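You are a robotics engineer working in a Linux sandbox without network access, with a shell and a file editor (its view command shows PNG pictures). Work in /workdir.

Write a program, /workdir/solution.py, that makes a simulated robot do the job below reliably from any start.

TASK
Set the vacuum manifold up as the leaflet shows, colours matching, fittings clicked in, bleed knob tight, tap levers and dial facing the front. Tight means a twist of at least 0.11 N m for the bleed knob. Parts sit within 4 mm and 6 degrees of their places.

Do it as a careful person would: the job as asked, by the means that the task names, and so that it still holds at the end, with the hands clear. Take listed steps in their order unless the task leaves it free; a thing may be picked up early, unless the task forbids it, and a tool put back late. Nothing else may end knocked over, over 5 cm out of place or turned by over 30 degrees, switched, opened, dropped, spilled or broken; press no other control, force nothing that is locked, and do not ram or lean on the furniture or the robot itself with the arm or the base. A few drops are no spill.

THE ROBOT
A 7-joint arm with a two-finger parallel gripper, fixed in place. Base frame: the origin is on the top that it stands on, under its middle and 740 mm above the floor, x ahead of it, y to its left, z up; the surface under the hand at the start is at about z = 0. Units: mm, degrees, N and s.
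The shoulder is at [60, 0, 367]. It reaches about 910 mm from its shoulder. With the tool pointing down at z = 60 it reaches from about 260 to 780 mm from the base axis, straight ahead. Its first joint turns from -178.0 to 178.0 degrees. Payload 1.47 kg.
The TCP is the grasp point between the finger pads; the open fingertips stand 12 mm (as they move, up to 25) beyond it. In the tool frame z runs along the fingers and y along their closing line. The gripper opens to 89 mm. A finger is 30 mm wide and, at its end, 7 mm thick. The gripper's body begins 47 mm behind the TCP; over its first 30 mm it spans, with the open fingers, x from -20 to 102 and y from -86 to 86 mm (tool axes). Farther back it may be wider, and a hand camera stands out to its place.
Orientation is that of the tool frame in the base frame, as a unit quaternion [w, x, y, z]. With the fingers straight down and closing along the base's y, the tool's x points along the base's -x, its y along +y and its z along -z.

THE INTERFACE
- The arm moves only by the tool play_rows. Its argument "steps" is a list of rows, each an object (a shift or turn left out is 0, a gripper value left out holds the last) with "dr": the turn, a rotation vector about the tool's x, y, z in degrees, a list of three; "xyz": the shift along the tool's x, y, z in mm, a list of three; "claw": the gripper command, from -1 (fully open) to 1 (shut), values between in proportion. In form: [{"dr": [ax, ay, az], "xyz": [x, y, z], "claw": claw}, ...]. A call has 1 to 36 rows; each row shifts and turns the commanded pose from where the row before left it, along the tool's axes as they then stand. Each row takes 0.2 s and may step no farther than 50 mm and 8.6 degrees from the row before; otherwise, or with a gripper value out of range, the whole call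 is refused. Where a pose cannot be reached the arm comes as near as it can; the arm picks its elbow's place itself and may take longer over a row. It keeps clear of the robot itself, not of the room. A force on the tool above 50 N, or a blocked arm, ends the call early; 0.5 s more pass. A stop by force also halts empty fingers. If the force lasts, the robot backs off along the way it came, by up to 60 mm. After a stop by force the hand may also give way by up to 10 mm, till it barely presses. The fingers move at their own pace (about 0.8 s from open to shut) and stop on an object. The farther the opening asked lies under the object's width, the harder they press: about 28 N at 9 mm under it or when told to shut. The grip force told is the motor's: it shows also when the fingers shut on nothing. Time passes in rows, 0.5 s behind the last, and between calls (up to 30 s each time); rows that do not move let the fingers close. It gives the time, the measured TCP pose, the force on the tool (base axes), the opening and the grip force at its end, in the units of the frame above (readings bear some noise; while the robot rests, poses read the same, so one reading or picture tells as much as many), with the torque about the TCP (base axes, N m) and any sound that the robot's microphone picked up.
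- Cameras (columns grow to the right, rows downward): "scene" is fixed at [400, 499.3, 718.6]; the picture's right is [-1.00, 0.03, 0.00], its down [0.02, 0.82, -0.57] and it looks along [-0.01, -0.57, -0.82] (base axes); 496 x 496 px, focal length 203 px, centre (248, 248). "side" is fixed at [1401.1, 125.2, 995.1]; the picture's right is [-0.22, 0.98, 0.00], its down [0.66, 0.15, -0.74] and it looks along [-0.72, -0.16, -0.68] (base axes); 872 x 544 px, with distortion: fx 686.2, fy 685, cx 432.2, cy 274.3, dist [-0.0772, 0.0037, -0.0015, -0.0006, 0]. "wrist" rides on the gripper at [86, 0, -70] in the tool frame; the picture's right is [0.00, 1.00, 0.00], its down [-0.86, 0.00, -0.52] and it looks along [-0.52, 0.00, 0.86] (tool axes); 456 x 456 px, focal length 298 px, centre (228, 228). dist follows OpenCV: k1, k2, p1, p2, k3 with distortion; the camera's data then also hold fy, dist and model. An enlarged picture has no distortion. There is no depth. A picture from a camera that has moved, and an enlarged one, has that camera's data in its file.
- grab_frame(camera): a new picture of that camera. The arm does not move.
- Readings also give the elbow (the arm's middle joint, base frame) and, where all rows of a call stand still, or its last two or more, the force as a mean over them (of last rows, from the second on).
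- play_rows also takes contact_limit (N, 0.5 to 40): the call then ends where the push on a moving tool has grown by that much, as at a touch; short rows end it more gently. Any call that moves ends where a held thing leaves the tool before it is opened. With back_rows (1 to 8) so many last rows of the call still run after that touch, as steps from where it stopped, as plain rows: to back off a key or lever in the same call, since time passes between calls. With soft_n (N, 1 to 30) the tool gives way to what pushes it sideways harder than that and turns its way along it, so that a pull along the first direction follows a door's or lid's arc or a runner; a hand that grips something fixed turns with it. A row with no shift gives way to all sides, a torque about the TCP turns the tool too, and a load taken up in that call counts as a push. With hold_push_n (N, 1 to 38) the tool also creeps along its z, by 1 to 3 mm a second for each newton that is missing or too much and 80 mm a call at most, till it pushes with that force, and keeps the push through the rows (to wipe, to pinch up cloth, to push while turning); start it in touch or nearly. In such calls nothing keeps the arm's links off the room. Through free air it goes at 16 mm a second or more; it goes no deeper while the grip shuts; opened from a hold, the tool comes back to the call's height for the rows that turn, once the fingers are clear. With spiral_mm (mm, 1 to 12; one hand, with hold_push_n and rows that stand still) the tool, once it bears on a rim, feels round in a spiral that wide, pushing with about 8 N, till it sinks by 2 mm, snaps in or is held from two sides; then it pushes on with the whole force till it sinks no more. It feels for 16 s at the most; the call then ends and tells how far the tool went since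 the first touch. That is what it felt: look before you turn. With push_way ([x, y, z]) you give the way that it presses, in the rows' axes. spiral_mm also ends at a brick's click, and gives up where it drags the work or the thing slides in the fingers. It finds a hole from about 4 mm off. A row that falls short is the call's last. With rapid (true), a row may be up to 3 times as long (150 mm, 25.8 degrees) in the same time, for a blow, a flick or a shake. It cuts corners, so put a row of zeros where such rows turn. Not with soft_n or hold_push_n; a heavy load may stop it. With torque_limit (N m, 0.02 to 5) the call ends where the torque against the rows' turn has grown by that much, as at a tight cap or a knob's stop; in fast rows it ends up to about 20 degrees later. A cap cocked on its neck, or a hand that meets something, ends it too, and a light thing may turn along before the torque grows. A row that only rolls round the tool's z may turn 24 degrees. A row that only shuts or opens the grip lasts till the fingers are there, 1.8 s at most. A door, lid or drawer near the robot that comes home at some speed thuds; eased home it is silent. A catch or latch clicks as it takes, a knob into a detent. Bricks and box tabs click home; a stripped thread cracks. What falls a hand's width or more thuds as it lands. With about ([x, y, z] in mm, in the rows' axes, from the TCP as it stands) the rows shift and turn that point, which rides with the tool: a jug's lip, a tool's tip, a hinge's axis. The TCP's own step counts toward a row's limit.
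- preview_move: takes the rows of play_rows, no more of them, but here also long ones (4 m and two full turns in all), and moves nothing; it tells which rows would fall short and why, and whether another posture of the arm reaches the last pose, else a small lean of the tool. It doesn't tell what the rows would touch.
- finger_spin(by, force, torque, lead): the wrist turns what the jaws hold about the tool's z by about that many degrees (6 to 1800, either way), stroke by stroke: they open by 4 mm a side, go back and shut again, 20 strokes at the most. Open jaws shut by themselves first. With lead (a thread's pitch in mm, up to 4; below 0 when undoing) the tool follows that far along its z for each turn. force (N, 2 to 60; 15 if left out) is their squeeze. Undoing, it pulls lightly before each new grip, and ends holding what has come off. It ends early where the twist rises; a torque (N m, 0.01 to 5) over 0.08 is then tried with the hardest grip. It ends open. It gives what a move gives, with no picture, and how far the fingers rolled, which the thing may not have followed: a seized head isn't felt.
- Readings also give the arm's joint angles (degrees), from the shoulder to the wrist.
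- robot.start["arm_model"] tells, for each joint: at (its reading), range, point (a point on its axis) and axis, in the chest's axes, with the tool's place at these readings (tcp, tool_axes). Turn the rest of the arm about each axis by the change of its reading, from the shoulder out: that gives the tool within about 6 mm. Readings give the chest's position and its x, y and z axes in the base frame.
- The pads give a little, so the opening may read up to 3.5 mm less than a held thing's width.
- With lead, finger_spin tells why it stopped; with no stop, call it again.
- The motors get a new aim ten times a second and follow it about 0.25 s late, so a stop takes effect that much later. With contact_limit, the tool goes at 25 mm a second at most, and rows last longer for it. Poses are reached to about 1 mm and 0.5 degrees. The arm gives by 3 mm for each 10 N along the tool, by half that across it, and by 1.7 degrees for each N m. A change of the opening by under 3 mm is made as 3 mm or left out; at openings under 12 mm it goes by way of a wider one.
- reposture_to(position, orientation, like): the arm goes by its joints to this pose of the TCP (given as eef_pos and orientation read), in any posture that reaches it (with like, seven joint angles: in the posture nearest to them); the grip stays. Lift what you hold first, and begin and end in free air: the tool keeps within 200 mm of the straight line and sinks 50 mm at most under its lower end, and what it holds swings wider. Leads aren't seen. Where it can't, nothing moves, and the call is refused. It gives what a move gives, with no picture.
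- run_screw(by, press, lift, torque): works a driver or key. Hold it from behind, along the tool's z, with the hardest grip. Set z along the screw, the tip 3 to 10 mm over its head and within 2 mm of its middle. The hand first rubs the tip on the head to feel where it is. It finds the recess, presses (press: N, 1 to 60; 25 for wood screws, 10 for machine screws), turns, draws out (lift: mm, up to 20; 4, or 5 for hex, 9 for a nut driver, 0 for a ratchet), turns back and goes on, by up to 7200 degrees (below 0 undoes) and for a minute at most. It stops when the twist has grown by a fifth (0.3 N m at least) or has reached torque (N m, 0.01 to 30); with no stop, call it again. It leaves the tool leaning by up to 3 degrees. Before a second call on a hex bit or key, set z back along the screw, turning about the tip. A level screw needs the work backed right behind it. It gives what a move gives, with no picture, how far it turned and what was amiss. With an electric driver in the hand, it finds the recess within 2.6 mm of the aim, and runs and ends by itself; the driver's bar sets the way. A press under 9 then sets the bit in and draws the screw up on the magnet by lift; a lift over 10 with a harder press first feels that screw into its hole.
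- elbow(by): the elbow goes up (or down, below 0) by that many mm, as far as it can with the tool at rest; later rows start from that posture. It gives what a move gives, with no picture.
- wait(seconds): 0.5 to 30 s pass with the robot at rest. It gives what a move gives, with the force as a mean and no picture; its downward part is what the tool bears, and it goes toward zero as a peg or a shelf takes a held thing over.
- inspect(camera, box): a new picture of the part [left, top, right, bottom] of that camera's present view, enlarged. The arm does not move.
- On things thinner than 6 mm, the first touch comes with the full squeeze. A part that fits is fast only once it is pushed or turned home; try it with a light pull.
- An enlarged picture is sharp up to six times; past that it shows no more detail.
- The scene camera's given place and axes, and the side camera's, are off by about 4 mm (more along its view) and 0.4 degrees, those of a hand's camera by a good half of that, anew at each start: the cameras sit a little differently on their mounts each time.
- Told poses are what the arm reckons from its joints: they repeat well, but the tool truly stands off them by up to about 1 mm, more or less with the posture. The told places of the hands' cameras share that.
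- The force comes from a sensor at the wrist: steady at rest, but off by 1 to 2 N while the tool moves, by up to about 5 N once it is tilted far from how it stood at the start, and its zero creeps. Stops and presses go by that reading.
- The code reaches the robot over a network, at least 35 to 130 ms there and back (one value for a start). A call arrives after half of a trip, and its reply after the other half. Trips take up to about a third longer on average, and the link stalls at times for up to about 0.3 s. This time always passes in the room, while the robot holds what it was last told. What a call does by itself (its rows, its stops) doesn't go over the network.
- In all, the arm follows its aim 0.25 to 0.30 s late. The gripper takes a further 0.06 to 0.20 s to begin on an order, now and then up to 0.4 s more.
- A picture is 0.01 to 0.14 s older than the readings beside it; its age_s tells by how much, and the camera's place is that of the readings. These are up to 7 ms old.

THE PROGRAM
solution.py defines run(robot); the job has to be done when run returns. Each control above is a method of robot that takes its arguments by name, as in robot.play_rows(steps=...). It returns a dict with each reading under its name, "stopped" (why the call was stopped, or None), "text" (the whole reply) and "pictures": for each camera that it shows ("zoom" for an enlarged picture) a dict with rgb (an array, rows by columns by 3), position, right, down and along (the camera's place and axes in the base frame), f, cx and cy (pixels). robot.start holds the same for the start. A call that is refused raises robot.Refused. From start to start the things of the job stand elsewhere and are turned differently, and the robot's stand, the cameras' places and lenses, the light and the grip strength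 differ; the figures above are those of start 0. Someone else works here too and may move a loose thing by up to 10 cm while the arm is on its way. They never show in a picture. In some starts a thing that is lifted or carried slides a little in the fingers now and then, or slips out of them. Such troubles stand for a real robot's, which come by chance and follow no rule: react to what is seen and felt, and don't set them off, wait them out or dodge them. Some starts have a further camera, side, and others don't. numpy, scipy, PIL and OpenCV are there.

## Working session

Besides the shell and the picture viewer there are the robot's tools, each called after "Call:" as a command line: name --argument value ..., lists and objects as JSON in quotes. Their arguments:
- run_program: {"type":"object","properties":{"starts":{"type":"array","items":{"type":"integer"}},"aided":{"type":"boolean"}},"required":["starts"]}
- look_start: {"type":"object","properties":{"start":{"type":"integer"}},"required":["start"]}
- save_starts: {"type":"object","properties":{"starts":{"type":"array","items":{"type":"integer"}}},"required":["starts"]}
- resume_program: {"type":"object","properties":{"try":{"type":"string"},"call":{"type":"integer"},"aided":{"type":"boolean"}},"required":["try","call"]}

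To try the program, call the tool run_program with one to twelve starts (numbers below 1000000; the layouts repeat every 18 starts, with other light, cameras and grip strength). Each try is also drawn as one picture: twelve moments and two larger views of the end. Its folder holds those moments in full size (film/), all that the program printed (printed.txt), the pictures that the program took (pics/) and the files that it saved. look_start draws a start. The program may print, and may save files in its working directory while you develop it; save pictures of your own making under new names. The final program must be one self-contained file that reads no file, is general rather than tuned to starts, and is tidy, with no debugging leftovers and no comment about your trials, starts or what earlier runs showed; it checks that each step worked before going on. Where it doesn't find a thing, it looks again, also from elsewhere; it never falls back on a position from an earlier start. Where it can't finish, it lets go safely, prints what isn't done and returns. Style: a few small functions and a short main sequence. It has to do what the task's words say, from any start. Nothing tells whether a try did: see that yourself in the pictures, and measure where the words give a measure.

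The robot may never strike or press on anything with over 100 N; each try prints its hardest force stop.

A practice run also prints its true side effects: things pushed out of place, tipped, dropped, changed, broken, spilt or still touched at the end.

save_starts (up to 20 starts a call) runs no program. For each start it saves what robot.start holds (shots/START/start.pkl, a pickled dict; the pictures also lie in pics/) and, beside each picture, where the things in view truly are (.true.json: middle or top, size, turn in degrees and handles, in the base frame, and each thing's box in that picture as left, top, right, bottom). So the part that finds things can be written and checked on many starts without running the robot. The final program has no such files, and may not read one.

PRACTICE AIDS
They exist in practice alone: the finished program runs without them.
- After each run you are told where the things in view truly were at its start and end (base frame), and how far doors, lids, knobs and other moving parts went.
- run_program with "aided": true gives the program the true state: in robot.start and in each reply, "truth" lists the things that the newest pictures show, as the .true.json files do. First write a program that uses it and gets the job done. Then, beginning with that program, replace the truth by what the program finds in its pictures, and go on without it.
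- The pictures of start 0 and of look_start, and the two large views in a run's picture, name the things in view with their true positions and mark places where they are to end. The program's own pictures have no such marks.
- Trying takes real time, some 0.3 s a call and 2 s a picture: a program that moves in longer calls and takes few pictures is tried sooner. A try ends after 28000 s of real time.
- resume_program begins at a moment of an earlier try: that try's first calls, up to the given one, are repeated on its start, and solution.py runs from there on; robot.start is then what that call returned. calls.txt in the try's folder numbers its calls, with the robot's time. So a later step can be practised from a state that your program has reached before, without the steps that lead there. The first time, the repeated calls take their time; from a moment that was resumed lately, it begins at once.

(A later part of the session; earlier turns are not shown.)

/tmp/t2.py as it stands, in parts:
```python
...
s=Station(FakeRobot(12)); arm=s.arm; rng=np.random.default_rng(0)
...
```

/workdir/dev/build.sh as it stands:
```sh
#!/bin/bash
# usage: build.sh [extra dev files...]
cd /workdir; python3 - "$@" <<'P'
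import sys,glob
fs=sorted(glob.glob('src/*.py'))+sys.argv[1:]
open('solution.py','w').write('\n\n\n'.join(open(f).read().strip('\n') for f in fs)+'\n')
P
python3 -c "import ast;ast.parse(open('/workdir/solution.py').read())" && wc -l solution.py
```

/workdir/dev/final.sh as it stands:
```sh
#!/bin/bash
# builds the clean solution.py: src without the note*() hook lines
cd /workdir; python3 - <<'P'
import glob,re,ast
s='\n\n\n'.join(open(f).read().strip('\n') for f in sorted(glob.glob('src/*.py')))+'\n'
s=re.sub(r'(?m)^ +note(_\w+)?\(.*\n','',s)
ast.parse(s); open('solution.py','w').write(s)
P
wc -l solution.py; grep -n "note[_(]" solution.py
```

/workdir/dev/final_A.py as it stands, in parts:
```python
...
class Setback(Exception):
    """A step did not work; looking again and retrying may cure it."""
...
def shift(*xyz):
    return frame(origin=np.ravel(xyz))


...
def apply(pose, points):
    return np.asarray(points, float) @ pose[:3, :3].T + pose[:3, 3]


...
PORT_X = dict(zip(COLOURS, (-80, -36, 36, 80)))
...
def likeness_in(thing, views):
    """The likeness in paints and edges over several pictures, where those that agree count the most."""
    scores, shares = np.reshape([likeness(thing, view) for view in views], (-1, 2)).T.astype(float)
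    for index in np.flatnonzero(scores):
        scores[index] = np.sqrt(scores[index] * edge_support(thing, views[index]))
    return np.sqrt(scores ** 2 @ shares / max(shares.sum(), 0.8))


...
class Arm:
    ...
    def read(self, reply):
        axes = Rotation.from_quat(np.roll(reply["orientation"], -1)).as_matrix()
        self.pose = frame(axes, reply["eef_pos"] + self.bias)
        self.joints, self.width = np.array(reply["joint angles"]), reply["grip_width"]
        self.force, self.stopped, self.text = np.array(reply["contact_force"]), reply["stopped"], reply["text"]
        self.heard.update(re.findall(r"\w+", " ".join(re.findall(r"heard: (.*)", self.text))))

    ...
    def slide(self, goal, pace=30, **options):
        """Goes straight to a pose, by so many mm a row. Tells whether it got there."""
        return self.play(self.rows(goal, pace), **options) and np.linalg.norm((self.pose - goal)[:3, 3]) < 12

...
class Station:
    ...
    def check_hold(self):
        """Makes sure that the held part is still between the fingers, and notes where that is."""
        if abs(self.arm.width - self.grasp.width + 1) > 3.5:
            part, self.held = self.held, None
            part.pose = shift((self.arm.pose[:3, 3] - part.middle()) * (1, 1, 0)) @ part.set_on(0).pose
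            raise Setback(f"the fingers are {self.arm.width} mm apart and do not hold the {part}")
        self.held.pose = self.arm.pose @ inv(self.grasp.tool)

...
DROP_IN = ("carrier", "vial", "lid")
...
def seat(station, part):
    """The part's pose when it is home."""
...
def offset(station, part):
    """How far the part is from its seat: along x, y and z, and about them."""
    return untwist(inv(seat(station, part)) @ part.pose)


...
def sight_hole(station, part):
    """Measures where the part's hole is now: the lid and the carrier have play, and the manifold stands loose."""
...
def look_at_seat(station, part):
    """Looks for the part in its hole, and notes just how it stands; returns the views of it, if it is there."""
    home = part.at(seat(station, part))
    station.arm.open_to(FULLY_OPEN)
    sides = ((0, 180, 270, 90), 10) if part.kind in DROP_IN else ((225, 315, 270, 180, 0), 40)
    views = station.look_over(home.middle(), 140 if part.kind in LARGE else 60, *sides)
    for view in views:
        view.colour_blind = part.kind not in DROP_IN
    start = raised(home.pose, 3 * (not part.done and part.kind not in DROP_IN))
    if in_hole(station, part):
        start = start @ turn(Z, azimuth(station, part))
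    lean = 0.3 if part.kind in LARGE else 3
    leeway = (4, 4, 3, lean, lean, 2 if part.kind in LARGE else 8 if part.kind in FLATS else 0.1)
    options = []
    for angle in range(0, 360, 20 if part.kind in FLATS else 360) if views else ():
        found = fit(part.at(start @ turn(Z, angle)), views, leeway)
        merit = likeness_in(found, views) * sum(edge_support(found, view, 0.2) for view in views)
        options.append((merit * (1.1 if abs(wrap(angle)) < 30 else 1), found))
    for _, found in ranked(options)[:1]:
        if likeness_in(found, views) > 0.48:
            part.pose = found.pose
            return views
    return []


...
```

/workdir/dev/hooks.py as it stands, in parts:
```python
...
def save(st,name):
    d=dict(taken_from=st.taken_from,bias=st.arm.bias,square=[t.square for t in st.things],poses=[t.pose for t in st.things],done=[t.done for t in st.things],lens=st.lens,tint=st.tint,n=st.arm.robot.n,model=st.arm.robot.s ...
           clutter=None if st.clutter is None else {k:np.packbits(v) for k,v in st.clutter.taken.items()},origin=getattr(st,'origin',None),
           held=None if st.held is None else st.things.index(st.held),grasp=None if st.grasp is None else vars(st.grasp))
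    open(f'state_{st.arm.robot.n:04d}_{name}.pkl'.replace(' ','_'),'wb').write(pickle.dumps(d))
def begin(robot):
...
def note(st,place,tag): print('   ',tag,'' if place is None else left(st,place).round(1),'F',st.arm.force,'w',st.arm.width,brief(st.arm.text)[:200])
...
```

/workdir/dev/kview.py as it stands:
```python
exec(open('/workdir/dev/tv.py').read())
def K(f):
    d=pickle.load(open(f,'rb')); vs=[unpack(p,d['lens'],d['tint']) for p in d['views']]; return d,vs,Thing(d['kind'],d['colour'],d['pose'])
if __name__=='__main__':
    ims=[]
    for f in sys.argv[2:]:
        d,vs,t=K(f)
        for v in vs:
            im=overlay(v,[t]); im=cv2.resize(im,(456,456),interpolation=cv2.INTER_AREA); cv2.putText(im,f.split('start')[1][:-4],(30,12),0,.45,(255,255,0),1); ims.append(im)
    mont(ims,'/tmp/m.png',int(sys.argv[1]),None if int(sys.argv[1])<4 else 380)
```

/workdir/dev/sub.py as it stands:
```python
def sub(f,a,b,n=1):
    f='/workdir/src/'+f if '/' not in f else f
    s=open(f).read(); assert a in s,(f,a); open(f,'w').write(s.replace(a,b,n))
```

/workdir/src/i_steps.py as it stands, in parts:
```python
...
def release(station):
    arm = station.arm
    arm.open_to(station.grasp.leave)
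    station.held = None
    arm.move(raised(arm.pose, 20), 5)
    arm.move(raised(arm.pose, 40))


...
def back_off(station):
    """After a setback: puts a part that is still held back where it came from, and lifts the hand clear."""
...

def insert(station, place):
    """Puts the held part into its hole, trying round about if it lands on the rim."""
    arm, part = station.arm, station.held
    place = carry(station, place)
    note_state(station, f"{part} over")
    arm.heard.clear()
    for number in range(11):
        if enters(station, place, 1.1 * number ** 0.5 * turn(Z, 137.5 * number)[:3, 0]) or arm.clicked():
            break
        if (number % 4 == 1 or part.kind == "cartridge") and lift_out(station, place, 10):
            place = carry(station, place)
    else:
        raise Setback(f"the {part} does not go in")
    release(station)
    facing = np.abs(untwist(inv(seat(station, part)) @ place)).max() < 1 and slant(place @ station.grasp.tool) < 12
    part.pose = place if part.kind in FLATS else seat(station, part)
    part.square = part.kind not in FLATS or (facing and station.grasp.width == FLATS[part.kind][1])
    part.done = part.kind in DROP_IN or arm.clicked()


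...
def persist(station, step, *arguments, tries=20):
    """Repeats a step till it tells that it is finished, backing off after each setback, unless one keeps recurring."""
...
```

```bash
cd /workdir && rm -rf dev/src_A && cp -r src dev/src_A && python3 - <<'P'
exec(open('dev/sub.py').read())
sub('src/i_steps.py','''def insert(station, place):
''','''def centre(station):
    """Slides the held part to the middle of its play in the tank; a vial takes the carrier along."""
    arm, part = station.arm, station.held
    aside = apply(station.manifold.pose, (PORT_X.get(part.colour, 0), 0, 0)) - part.pose[:3, 3]
    arm.slide(shift(aside * (1, 1, 0)) @ arm.pose, 1, contact_limit=3)
    note(station, shift((aside + part.pose[:3, 3])) , "centred")


def insert(station, place):
''')
sub('src/i_steps.py','''        raise Setback(f"the {part} does not go in")
    release(station)
''','''        raise Setback(f"the {part} does not go in")
    if part.kind in DROP_IN:
        centre(station)
    release(station)
''')
P
cat > /tmp/r.py <<'P'
def run(robot):
    st=begin(robot); part=st.held
    insert(st,seat(st,part))
    car=st.part("carrier")
    for p in st.parts:
        if p.kind=="vial" and not p.done: persist(st,advance,p)
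    sight_hole(st,st.part("vial","blue")); print('carrier',offset(st,car).round(1))
    back_off(st)
P
dev/state.sh runs/045_start69/state_0270_blue_vial_over.pkl && dev/build.sh dev/hooks.py /tmp/state.py /tmp/r.py; sed -n 268,279p runs/045_start69/calls.txt | cut -c1-160
```

```text
runs/045_start69/state_0270_blue_vial_over.pkl
1926 solution.py
268 367.4 s play_rows
269 368.5 s wait
270 368.6 s inspect
271 372.1 s play_rows
272 373.6 s play_rows
273 378.7 s play_rows
274 379.7 s play_rows
275 382.0 s play_rows
276 383.2 s play_rows
277 384.9 s play_rows
278 386.1 s play_rows
279 387.5 s play_rows
```

Call:
resume_program --try "045_start69" --call 270

```text
start 69: the program ran to its end; ended at 399 s after 21 calls; force stops 0; side effects: none; picture: runs/049_start69/film.png
truly, at the start (base frame, mm): vial carrier middle [54.0, 411.0, 38.0], turned 89.0 degrees; manifold lid middle [138.0, 341.0, 22.0], turned 87.0 degrees; red vial middle [755.0, 295.0, 30.0], turned 122.0 degrees; yellow vial middle [241.0, 123.0, 30.0], turned 51.0 degrees; green vial middle [374.0, 406.0, 30.0], turned -43.0 degrees; blue vial middle [537.0, 119.0, 30.0], turned 70.0 degrees; red tap middle [594.0, 371.0, 28.0], turned -2.0 degrees; red cartridge middle [736.0, 163.0, 9.0], turned -25.0 degrees; yellow tap middle [593.0, 319.0, 28.0], turned -2.0 degrees; yellow cartridge middle [635.0, 291.0, 8.0], turned 170.0 degrees; green tap middle [591.0, 267.0, 28.0], turned -2.0 degrees; green cartridge middle [705.0, 396.0, 9.0], turned 99.0 degrees; blue tap middle [589.0, 215.0, 28.0], turned -2.0 degrees; blue cartridge middle [708.0, 322.0, 9.0], turned -105.0 degrees; brass hose nipple middle [294.0, 154.0, 8.0], turned -85.0 degrees; small dial gauge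 middle [441.0, 86.0, 11.0], turned 157.0 degrees
truly, at the end (base frame, mm): vial carrier middle [351.0, 331.0, 55.0], turned -180.0 degrees; manifold lid middle [138.0, 341.0, 22.0], turned 87.0 degrees; red vial middle [271.0, 331.0, 51.0], turned 11.0 degrees; yellow vial middle [315.0, 331.0, 51.0], turned 105.0 degrees; green vial middle [387.0, 331.0, 51.0], turned -12.0 degrees; blue vial middle [430.0, 332.0, 51.0], turned 160.0 degrees; red tap middle [594.0, 371.0, 28.0], turned -2.0 degrees; red cartridge middle [736.0, 163.0, 9.0], turned -25.0 degrees; yellow tap middle [593.0, 319.0, 28.0], turned -2.0 degrees; yellow cartridge middle [635.0, 291.0, 8.0], turned 170.0 degrees; green tap middle [591.0, 267.0, 28.0], turned -2.0 degrees; green cartridge middle [705.0, 396.0, 9.0], turned 99.0 degrees; blue tap middle [589.0, 215.0, 28.0], turned -2.0 degrees; blue cartridge middle [708.0, 322.0, 9.0], turned -105.0 degrees; brass hose nipple middle [294.0, 154.0, 8.0], turned -85.0 degrees; small dial gauge middle [441.0, 86.0, 11.0], turned 157.0 degrees
    held 0.72 
    down [-0.4  0.4 -0. ] F [ 0.  -0.1  0.1] w 18.4 row 10: touch
    centred [ 0.   0.4 20.7] F [0. 0. 0.] w 18.4 
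  host carrier [ 0.2  0.  -0.1] lik 0.76 2
carrier [ 1.5 -0.7  0.   0.  -0.   0.2]
```

```bash
cd /workdir && cat > /tmp/r.py <<'P'
def run(robot):
    global centre
    st=begin(robot); part=st.held; plain=centre
    def centre(s):
        s.arm.slide(shift(4,-4,0)@s.arm.pose,1,contact_limit=3); s.check_hold(); note(s,seat(s,part),'dragged'); plain(s)
    insert(st,seat(st,part))
    car=st.part("carrier")
    sight_hole(st,st.part("vial","blue")); print('carrier',offset(st,car).round(1))
    back_off(st)
P
dev/build.sh dev/hooks.py /tmp/state.py /tmp/r.py
```

```text
1927 solution.py
```

Call:
resume_program --try "045_start69" --call 270

```text
start 69: the program ran to its end; ended at 401 s after 22 calls; force stops 0; side effects: none; picture: runs/050_start69/film.png
truly, at the start (base frame, mm): vial carrier middle [54.0, 411.0, 38.0], turned 89.0 degrees; manifold lid middle [138.0, 341.0, 22.0], turned 87.0 degrees; red vial middle [755.0, 295.0, 30.0], turned 122.0 degrees; yellow vial middle [241.0, 123.0, 30.0], turned 51.0 degrees; green vial middle [374.0, 406.0, 30.0], turned -43.0 degrees; blue vial middle [537.0, 119.0, 30.0], turned 70.0 degrees; red tap middle [594.0, 371.0, 28.0], turned -2.0 degrees; red cartridge middle [736.0, 163.0, 9.0], turned -25.0 degrees; yellow tap middle [593.0, 319.0, 28.0], turned -2.0 degrees; yellow cartridge middle [635.0, 291.0, 8.0], turned 170.0 degrees; green tap middle [591.0, 267.0, 28.0], turned -2.0 degrees; green cartridge middle [705.0, 396.0, 9.0], turned 99.0 degrees; blue tap middle [589.0, 215.0, 28.0], turned -2.0 degrees; blue cartridge middle [708.0, 322.0, 9.0], turned -105.0 degrees; brass hose nipple middle [294.0, 154.0, 8.0], turned -85.0 degrees; small dial gauge middle [441.0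, 86.0, 11.0], turned 157.0 degrees
truly, at the end (base frame, mm): vial carrier middle [351.0, 331.0, 55.0], turned -180.0 degrees; manifold lid middle [138.0, 341.0, 22.0], turned 87.0 degrees; red vial middle [271.0, 331.0, 51.0], turned 11.0 degrees; yellow vial middle [316.0, 331.0, 51.0], turned 105.0 degrees; green vial middle [387.0, 331.0, 51.0], turned -12.0 degrees; blue vial middle [431.0, 332.0, 51.0], turned 160.0 degrees; red tap middle [594.0, 371.0, 28.0], turned -2.0 degrees; red cartridge middle [736.0, 163.0, 9.0], turned -25.0 degrees; yellow tap middle [593.0, 319.0, 28.0], turned -2.0 degrees; yellow cartridge middle [635.0, 291.0, 8.0], turned 170.0 degrees; green tap middle [591.0, 267.0, 28.0], turned -2.0 degrees; green cartridge middle [705.0, 396.0, 9.0], turned 99.0 degrees; blue tap middle [589.0, 215.0, 28.0], turned -2.0 degrees; blue cartridge middle [708.0, 322.0, 9.0], turned -105.0 degrees; brass hose nipple middle [294.0, 154.0, 8.0], turned -85.0 degrees; small dial gauge middle [441.0, 86.0, 11.0], turned 157.0 degrees
    held 0.72 
    down [-0.2  0.5 -0.4] F [ 0.  -0.1  0.2] w 18.4 row 10: touch
    dragged [ 1.2 -2.1 -0.5] F [-0.8  0.4 -0.1] w 18.4 row 6: touch
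    centred [ 0.4  0.3 20.8] F [ 0.   0.1 -0.1] w 18.4 
  host carrier [ 0.3 -0.1 -0.3] lik 0.40 2
carrier [ 1.7 -0.8 -0.   0.   0.   0. ]
```

```bash
cd /workdir && ls runs/050_start69 runs/049_start69 | head -40; rm -f /tmp/m.png; OMP_NUM_THREADS=1 python3 -u dev/kview.py 2 runs/049_start69/k*host*.pkl runs/050_start69/k*host*.pkl
```

```text
runs/049_start69:
calls.txt
film
film.png
k0273_held_blue_vial.pkl
k0289_host_carrier.pkl
pics
printed.txt
solution.py
state_0273_blue_vial_over.pkl
v001_blue_vial_held.jpg

runs/050_start69:
calls.txt
film
film.png
k0273_held_blue_vial.pkl
k0290_host_carrier.pkl
pics
printed.txt
solution.py
state_0273_blue_vial_over.pkl
v001_blue_vial_held.jpg
```

View /tmp/m.png

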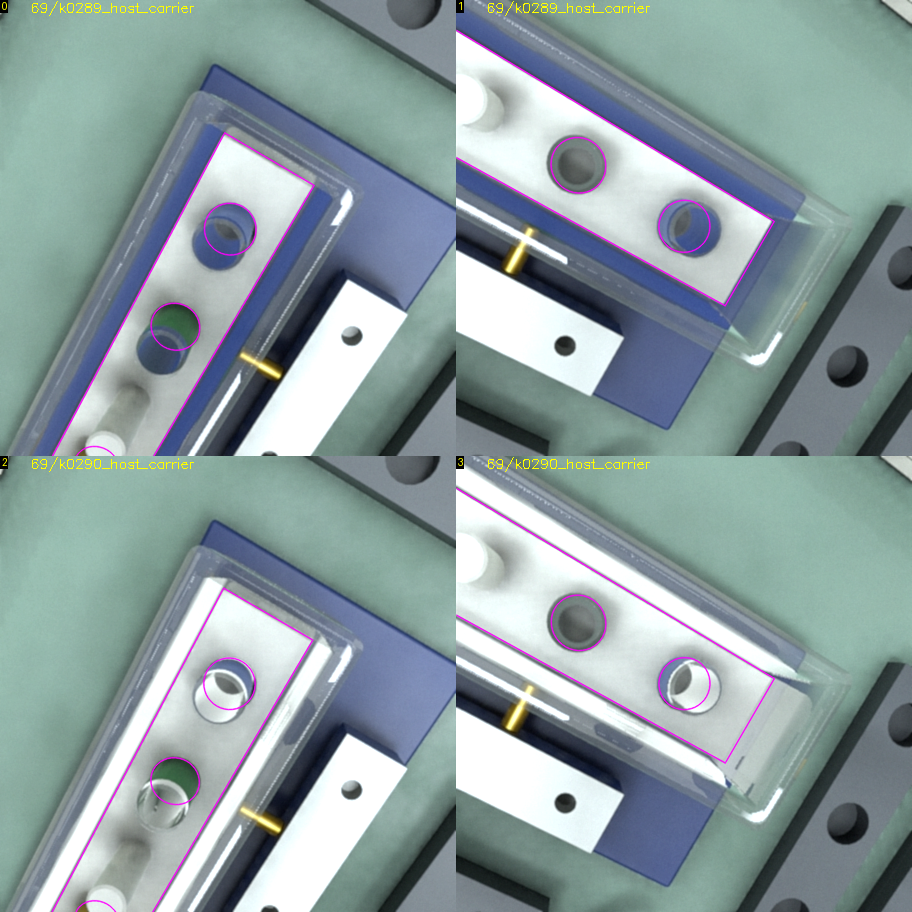

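```bash
cd /workdir && for r in runs/04[0-6]_*; do echo -n "$(basename $r): "; grep "host carrier" $r/printed.txt | sed 's/.*lik \([0-9.]*\).*/\1/' | tr '\n' ' '; echo; done; python3 - <<'P'
from PIL import Image
import glob
ims=[]
for r in ('049','050'):
    fs=sorted(glob.glob(f'runs/{r}_start69/pics/*.png'))[-3:]
    print(fs)
    ims+=[Image.open(f).convert('RGB').resize((400,400)) for f in fs]
m=Image.new('RGB',(1200,800))
for i,im in enumerate(ims): m.paste(im,(400*(i%3),400*(i//3)))
m.save('/tmp/m2.png')
P
```

```text
040_start1: 0.73 0.70 0.87 0.83 
040_start11: 0.90 0.87 0.82 0.85 
040_start13: 0.83 0.79 0.80 0.60 
040_start14: 0.88 0.84 0.84 0.83 0.83 0.85 0.86 0.85 0.83 0.86 0.88 0.83 
040_start2: 0.91 0.82 0.85 0.84 
040_start5: 0.88 0.87 0.82 0.83 
040_start8: 0.94 0.88 0.86 0.87 
040_start9: 0.88 0.85 0.74 0.79 
041_start1: 0.71 0.73 0.86 0.86 0.86 0.85 0.85 
041_start10: 0.82 0.78 0.70 0.83 0.81 0.83 0.81 
041_start12: 0.88 0.87 0.81 0.83 0.84 
041_start15: 0.88 0.87 0.84 0.83 0.83 
041_start17: 0.90 0.86 0.84 0.82 0.85 0.86 0.85 0.85 0.85 0.86 0.85 0.85 0.85 
041_start3: 0.90 0.85 0.79 0.86 
041_start4: 0.85 0.83 0.85 0.84 0.85 0.84 0.84 0.84 0.85 0.84 0.85 0.85 0.85 0.85 
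041_start7: 0.82 0.84 0.83 0.84 0.83 0.83 0.86 0.81 
042_start58: 0.78 0.79 0.83 0.85 
042_start59: 0.81 0.85 0.71 0.66 0.66 
042_start60: 0.85 0.84 0.86 0.83 0.82 
042_start61: 0.87 0.85 0.87 0.83 0.86 
042_start62: 0.92 0.89 0.86 0.87 
042_start63: 0.89 0.86 0.82 0.82 0.85 
042_start64: 0.79 0.84 0.81 0.83 
042_start65: 0.91 0.87 0.85 0.85 
043_start63: 
044_start64: 
045_start66: 0.85 0.83 0.82 0.77 
045_start67: 0.81 0.81 0.81 0.75 
045_start68: 0.92 0.78 0.76 0.80 
045_start69: 0.85 0.84 0.83 0.86 
045_start70: 0.82 0.82 0.84 0.77 0.73 
045_start71: 0.85 0.82 0.81 0.83 
045_start72: 
045_start73: 0.86 0.88 0.81 0.84 
046_start66: 
['runs/049_start69/pics/309_zoom.png', 'runs/049_start69/pics/321_zoom.png', 'runs/049_start69/pics/327_zoom.png']
['runs/050_start69/pics/310_zoom.png', 'runs/050_start69/pics/323_zoom.png', 'runs/050_start69/pics/328_zoom.png']
```

View /tmp/m2.png

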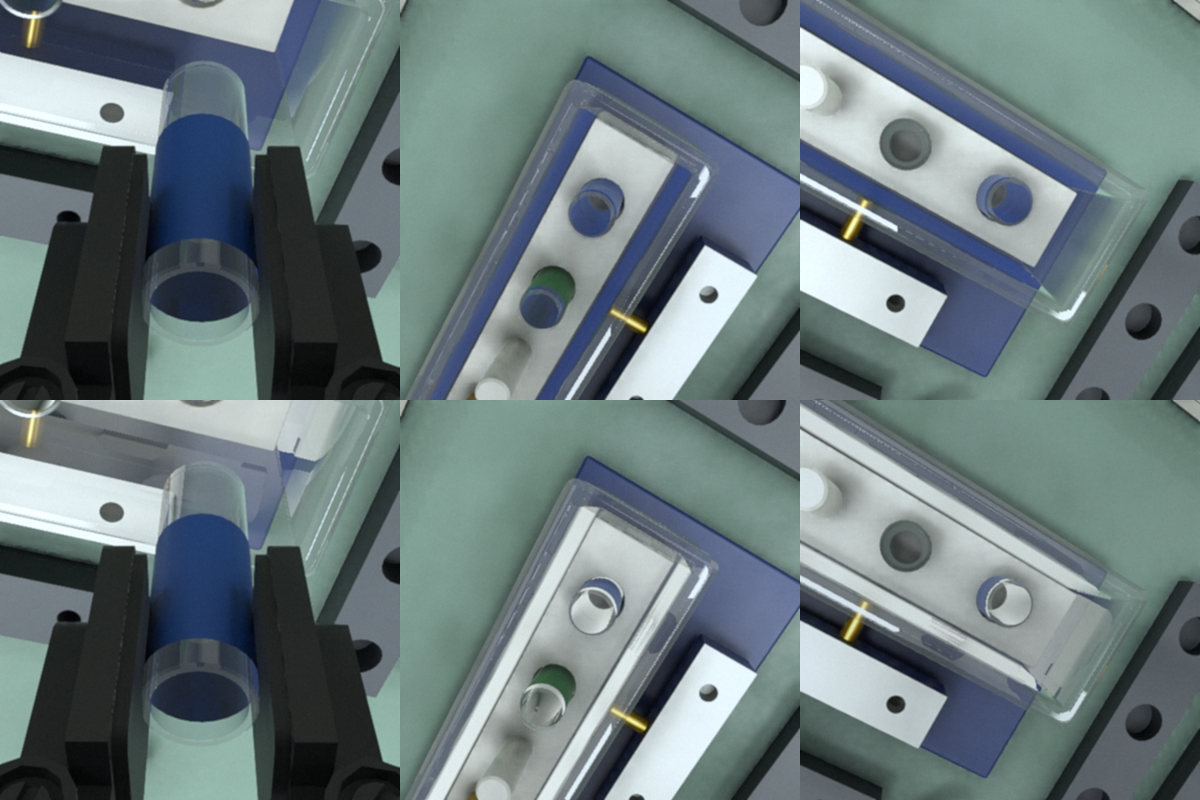

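```bash
cd /workdir && grep -H "host carrier" runs/*/printed.txt | awk '{for(i=1;i<=NF;i++) if($i=="lik" && $(i+1)<0.6) print $1,$(i+1)}' | head; cat > /tmp/r.py <<'P'
def run(robot):
    global centre
    st=begin(robot); part=st.held; plain=centre
    def centre(s):
        s.arm.slide(shift(-5,4,0)@s.arm.pose,1,contact_limit=3); s.check_hold(); note(s,seat(s,s.held),'dragged'); plain(s)
    insert(st,seat(st,part))
    car=st.part("carrier")
    look_at_seat(st,car); print('carrier',offset(st,car).round(1))
    persist(st,advance,st.part("lid"))
    back_off(st)
P
dev/build.sh dev/hooks.py /tmp/state.py /tmp/r.py
```

```text
runs/029_start9/printed.txt: 0.58
runs/029_start9/printed.txt: 0.52
runs/050_start69/printed.txt: 0.40
1928 solution.py
```

Call:
resume_program --try "045_start69" --call 270

```text
start 69: the program ran to its end; ended at 512 s after 99 calls; force stops 0; side effects: none; picture: runs/051_start69/film.png
truly, at the start (base frame, mm): vial carrier middle [54.0, 411.0, 38.0], turned 89.0 degrees; manifold lid middle [138.0, 341.0, 22.0], turned 87.0 degrees; red vial middle [755.0, 295.0, 30.0], turned 122.0 degrees; yellow vial middle [241.0, 123.0, 30.0], turned 51.0 degrees; green vial middle [374.0, 406.0, 30.0], turned -43.0 degrees; blue vial middle [537.0, 119.0, 30.0], turned 70.0 degrees; red tap middle [594.0, 371.0, 28.0], turned -2.0 degrees; red cartridge middle [736.0, 163.0, 9.0], turned -25.0 degrees; yellow tap middle [593.0, 319.0, 28.0], turned -2.0 degrees; yellow cartridge middle [635.0, 291.0, 8.0], turned 170.0 degrees; green tap middle [591.0, 267.0, 28.0], turned -2.0 degrees; green cartridge middle [705.0, 396.0, 9.0], turned 99.0 degrees; blue tap middle [589.0, 215.0, 28.0], turned -2.0 degrees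; blue cartridge middle [708.0, 322.0, 9.0], turned -105.0 degrees; brass hose nipple middle [294.0, 154.0, 8.0], turned -85.0 degrees; small dial gauge middle [441.0, 86.0, 11.0], turned 157.0 degrees
truly, at the end (base frame, mm): vial carrier middle [349.0, 333.0, 55.0], turned -180.0 degrees; manifold lid middle [349.0, 333.0, 99.0], turned 0.0 degrees; red vial middle [268.0, 333.0, 51.0], turned 11.0 degrees; yellow vial middle [313.0, 333.0, 51.0], turned 105.0 degrees; green vial middle [384.0, 332.0, 51.0], turned -12.0 degrees; blue vial middle [430.0, 334.0, 51.0], turned 160.0 degrees; red tap middle [594.0, 371.0, 28.0], turned -2.0 degrees; red cartridge middle [736.0, 163.0, 9.0], turned -25.0 degrees; yellow tap middle [593.0, 319.0, 28.0], turned -2.0 degrees; yellow cartridge middle [635.0, 291.0, 8.0], turned 170.0 degrees; green tap middle [591.0, 267.0, 28.0], turned -2.0 degrees; green cartridge middle [705.0, 396.0, 9.0], turned 99.0 degrees; blue tap middle [589.0, 215.0, 28.0], turned -2.0 degrees; blue cartridge middle [708.0, 322.0, 9.0], turned -105.0 degrees; brass hose nipple middle [294.0, 154.0, 8.0], turned -85.0 degrees; small dial gauge middle [441.0, 86.0, 11.0], turned 157.0 degrees
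    held 0.72 
    down [ 0.2 -0.2 -0.3] F [0.  0.  0.1] w 18.4 row 10: touch
    dragged [-3.8  2.2 -0.2] F [ 1.4 -2.2  0.4] w 18.4 
    centred [-1.1  1.9 20.5] F [ 0.  -0.5 -0.1] w 18.4 
    seen [-1.1  0.4 -1.3 -0.   0.   0.1] lik 0.46 2
carrier [ 1.4 -0.7  0.   0.   0.   0.3]
  host manifold [-0.3  0.4  0.1] lik 0.76 2
lid #303 direct slants 0 0 w 58 72  lik 0.92 at [-212.    9.   32.]
    hover lik 0.96 shown 0.95
Setback: the hand was held up (stopped in row 6: the force on the tool changed by as much as was asked; the commanded pose now lies on the row's line, as far along as the tool got).
  host manifold [ 0.2  0.1 -0. ] lik 0.75 2
lid #338 direct slants 0 0 w 58 72  lik 0.90 at [-243.  -38.   32.]
    hover lik 0.91 shown 1.00
    held 0.85 
    down [-0.  -0.7  0.1] F [-0.2 -1.2 -2.4] w 58.0 row 9: touch
    dragged [-1.7 -0.1  0.1] F [-0.1 -1.  -2.9] w 58.0 row 5: touch
    centred [-1.  -0.2 77.1] F [-0.4 -0.6 -2.9] w 58.0 row 2: touch
    seen [-0.7  0.3 -0.3 -0.  -0.   0. ] lik 0.96 2
```

```bash
cd /workdir && python3 - <<'P'
exec(open('dev/sub.py').read())
sub('src/i_steps.py','''    """Slides the held part to the middle of its play in the tank; a vial takes the carrier along."""
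    arm, part = station.arm, station.held
    aside = apply(station.manifold.pose, (PORT_X.get(part.colour, 0), 0, 0)) - part.pose[:3, 3]
    arm.slide(shift(aside * (1, 1, 0)) @ arm.pose, 1, contact_limit=3)
    note(station, shift((aside + part.pose[:3, 3])) , "centred")
''','''    """Slides the carrier to the middle of its play in the tank, by itself or by the vial that is held in it."""
    arm, part = station.arm, station.held
    goal = apply(station.manifold.pose, (PORT_X.get(part.colour, 0), 0, 0))
    for _ in range(2):
        arm.slide(shift((goal - part.pose[:3, 3]) * (1, 1, 0)) @ arm.pose, 1, contact_limit=3)
        station.check_hold()
        note(station, shift(goal), "centred")
''')
sub('src/i_steps.py','''    if part.kind in DROP_IN:
        centre(station)
''','''    if part.kind in ("carrier", "vial"):
        centre(station)
''')
P
cat > /tmp/r.py <<'P'
def run(robot):
    global centre
    st=begin(robot); part=st.held; plain=centre
    def centre(s):
        s.arm.slide(shift(-5,4,0)@s.arm.pose,1,contact_limit=3); s.check_hold(); note(s,seat(s,s.held),'dragged'); plain(s)
    insert(st,seat(st,part))
    car=st.part("carrier")
    look_at_seat(st,car)
    back_off(st)
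P
dev/build.sh dev/hooks.py /tmp/state.py /tmp/r.py
for f in runs/0[34]*/printed.txt; do awk -v f=$f '/^[a-z].* #[0-9]+ (direct|DETOUR)/{cur=$1} /host/{h=$2} /seen \[/{ if (cur=="carrier"||cur=="") {print f, $0} }' $f; done | sed 's/.*runs.\([0-9_a-z]*\).*lik \([0-9.]*\).*/\2 \1/' | sort -n | head -12; ls runs/*/k*seen_carrier* | wc -l
```

```text
1929 solution.py
0.10 037_start3
0.10 037_start3
0.10 037_start3
0.10 037_start3
0.11 037_start3
0.11 037_start3
0.11 037_start3
0.11 037_start3
0.11 037_start3
0.29 045_start72
0.29 045_start72
0.29 045_start72
72
```

Call:
resume_program --try "045_start69" --call 270

```text
start 69: the program ran to its end; ended at 398 s after 21 calls; force stops 0; side effects: none; picture: runs/052_start69/film.png
truly, at the start (base frame, mm): vial carrier middle [54.0, 411.0, 38.0], turned 89.0 degrees; manifold lid middle [138.0, 341.0, 22.0], turned 87.0 degrees; red vial middle [755.0, 295.0, 30.0], turned 122.0 degrees; yellow vial middle [241.0, 123.0, 30.0], turned 51.0 degrees; green vial middle [374.0, 406.0, 30.0], turned -43.0 degrees; blue vial middle [537.0, 119.0, 30.0], turned 70.0 degrees; red tap middle [594.0, 371.0, 28.0], turned -2.0 degrees; red cartridge middle [736.0, 163.0, 9.0], turned -25.0 degrees; yellow tap middle [593.0, 319.0, 28.0], turned -2.0 degrees; yellow cartridge middle [635.0, 291.0, 8.0], turned 170.0 degrees; green tap middle [591.0, 267.0, 28.0], turned -2.0 degrees; green cartridge middle [705.0, 396.0, 9.0], turned 99.0 degrees; blue tap middle [589.0, 215.0, 28.0], turned -2.0 degrees; blue cartridge middle [708.0, 322.0, 9.0], turned -105.0 degrees; brass hose nipple middle [294.0, 154.0, 8.0], turned -85.0 degrees; small dial gauge middle [441.0, 86.0, 11.0], turned 157.0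 degrees
truly, at the end (base frame, mm): vial carrier middle [349.0, 332.0, 55.0], turned 180.0 degrees; manifold lid middle [138.0, 341.0, 22.0], turned 87.0 degrees; red vial middle [269.0, 333.0, 51.0], turned 11.0 degrees; yellow vial middle [314.0, 333.0, 51.0], turned 105.0 degrees; green vial middle [385.0, 332.0, 51.0], turned -12.0 degrees; blue vial middle [430.0, 331.0, 51.0], turned 160.0 degrees; red tap middle [594.0, 371.0, 28.0], turned -2.0 degrees; red cartridge middle [736.0, 163.0, 9.0], turned -25.0 degrees; yellow tap middle [593.0, 319.0, 28.0], turned -2.0 degrees; yellow cartridge middle [635.0, 291.0, 8.0], turned 170.0 degrees; green tap middle [591.0, 267.0, 28.0], turned -2.0 degrees; green cartridge middle [705.0, 396.0, 9.0], turned 99.0 degrees; blue tap middle [589.0, 215.0, 28.0], turned -2.0 degrees; blue cartridge middle [708.0, 322.0, 9.0], turned -105.0 degrees; brass hose nipple middle [294.0, 154.0, 8.0], turned -85.0 degrees; small dial gauge middle [441.0, 86.0, 11.0], turned 157.0 degrees
    held 0.72 
    down [-0.6  0.3 -0.4] F [ 0.  -0.1  0.3] w 18.4 row 10: touch
    dragged [-4.   2.1 -0.4] F [ 0.7 -1.3 -0.1] w 18.4 row 7: touch
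    centred [ 0.1  0.8 20.9] F [-0.4  0.1 -0.2] w 18.4 
    centred [ 0.2  0.5 20.9] F [-0.5  0.  -0.3] w 18.4 
    seen [-0.3  0.3 -0.7 -0.  -0.1 -0.1] lik 0.47 2
```

```bash
cd /workdir && python3 - <<'P'
exec(open('dev/sub.py').read())
sub('src/h_seats.py','''        if likeness_in(found, views) > 0.48:
''','''        if likeness_in(found, views) > (0.4 if part.kind == "carrier" else 0.48):
''')
P
dev/final.sh; python3 dev/lint.py; diff dev/final_A.py solution.py; cp solution.py dev/final_B.py; md5sum solution.py
```

```text
1826 solution.py
once only ['run', '__str__']
undefined {'tries'}
attrs never read set()
168 functions; longest [(26, 'find_edges'), (26, 'outline_samples'), (27, 'tighten'), (30, 'likeness'), (33, 'fit')]
1470c1470
<         if likeness_in(found, views) > 0.48:
---
>         if likeness_in(found, views) > (0.4 if part.kind == "carrier" else 0.48):
1622a1623,1631
> def centre(station):
>     """Slides the carrier to the middle of its play in the tank, by itself or by the vial that is held in it."""
>     arm, part = station.arm, station.held
>     goal = apply(station.manifold.pose, (PORT_X.get(part.colour, 0), 0, 0))
>     for _ in range(2):
>         arm.slide(shift((goal - part.pose[:3, 3]) * (1, 1, 0)) @ arm.pose, 1, contact_limit=3)
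>         station.check_hold()
> 
> 
1634a1644,1645
>     if part.kind in ("carrier", "vial"):
>         centre(station)
e7b591a10bffe97200c3b6411d2ffd37  solution.py
```

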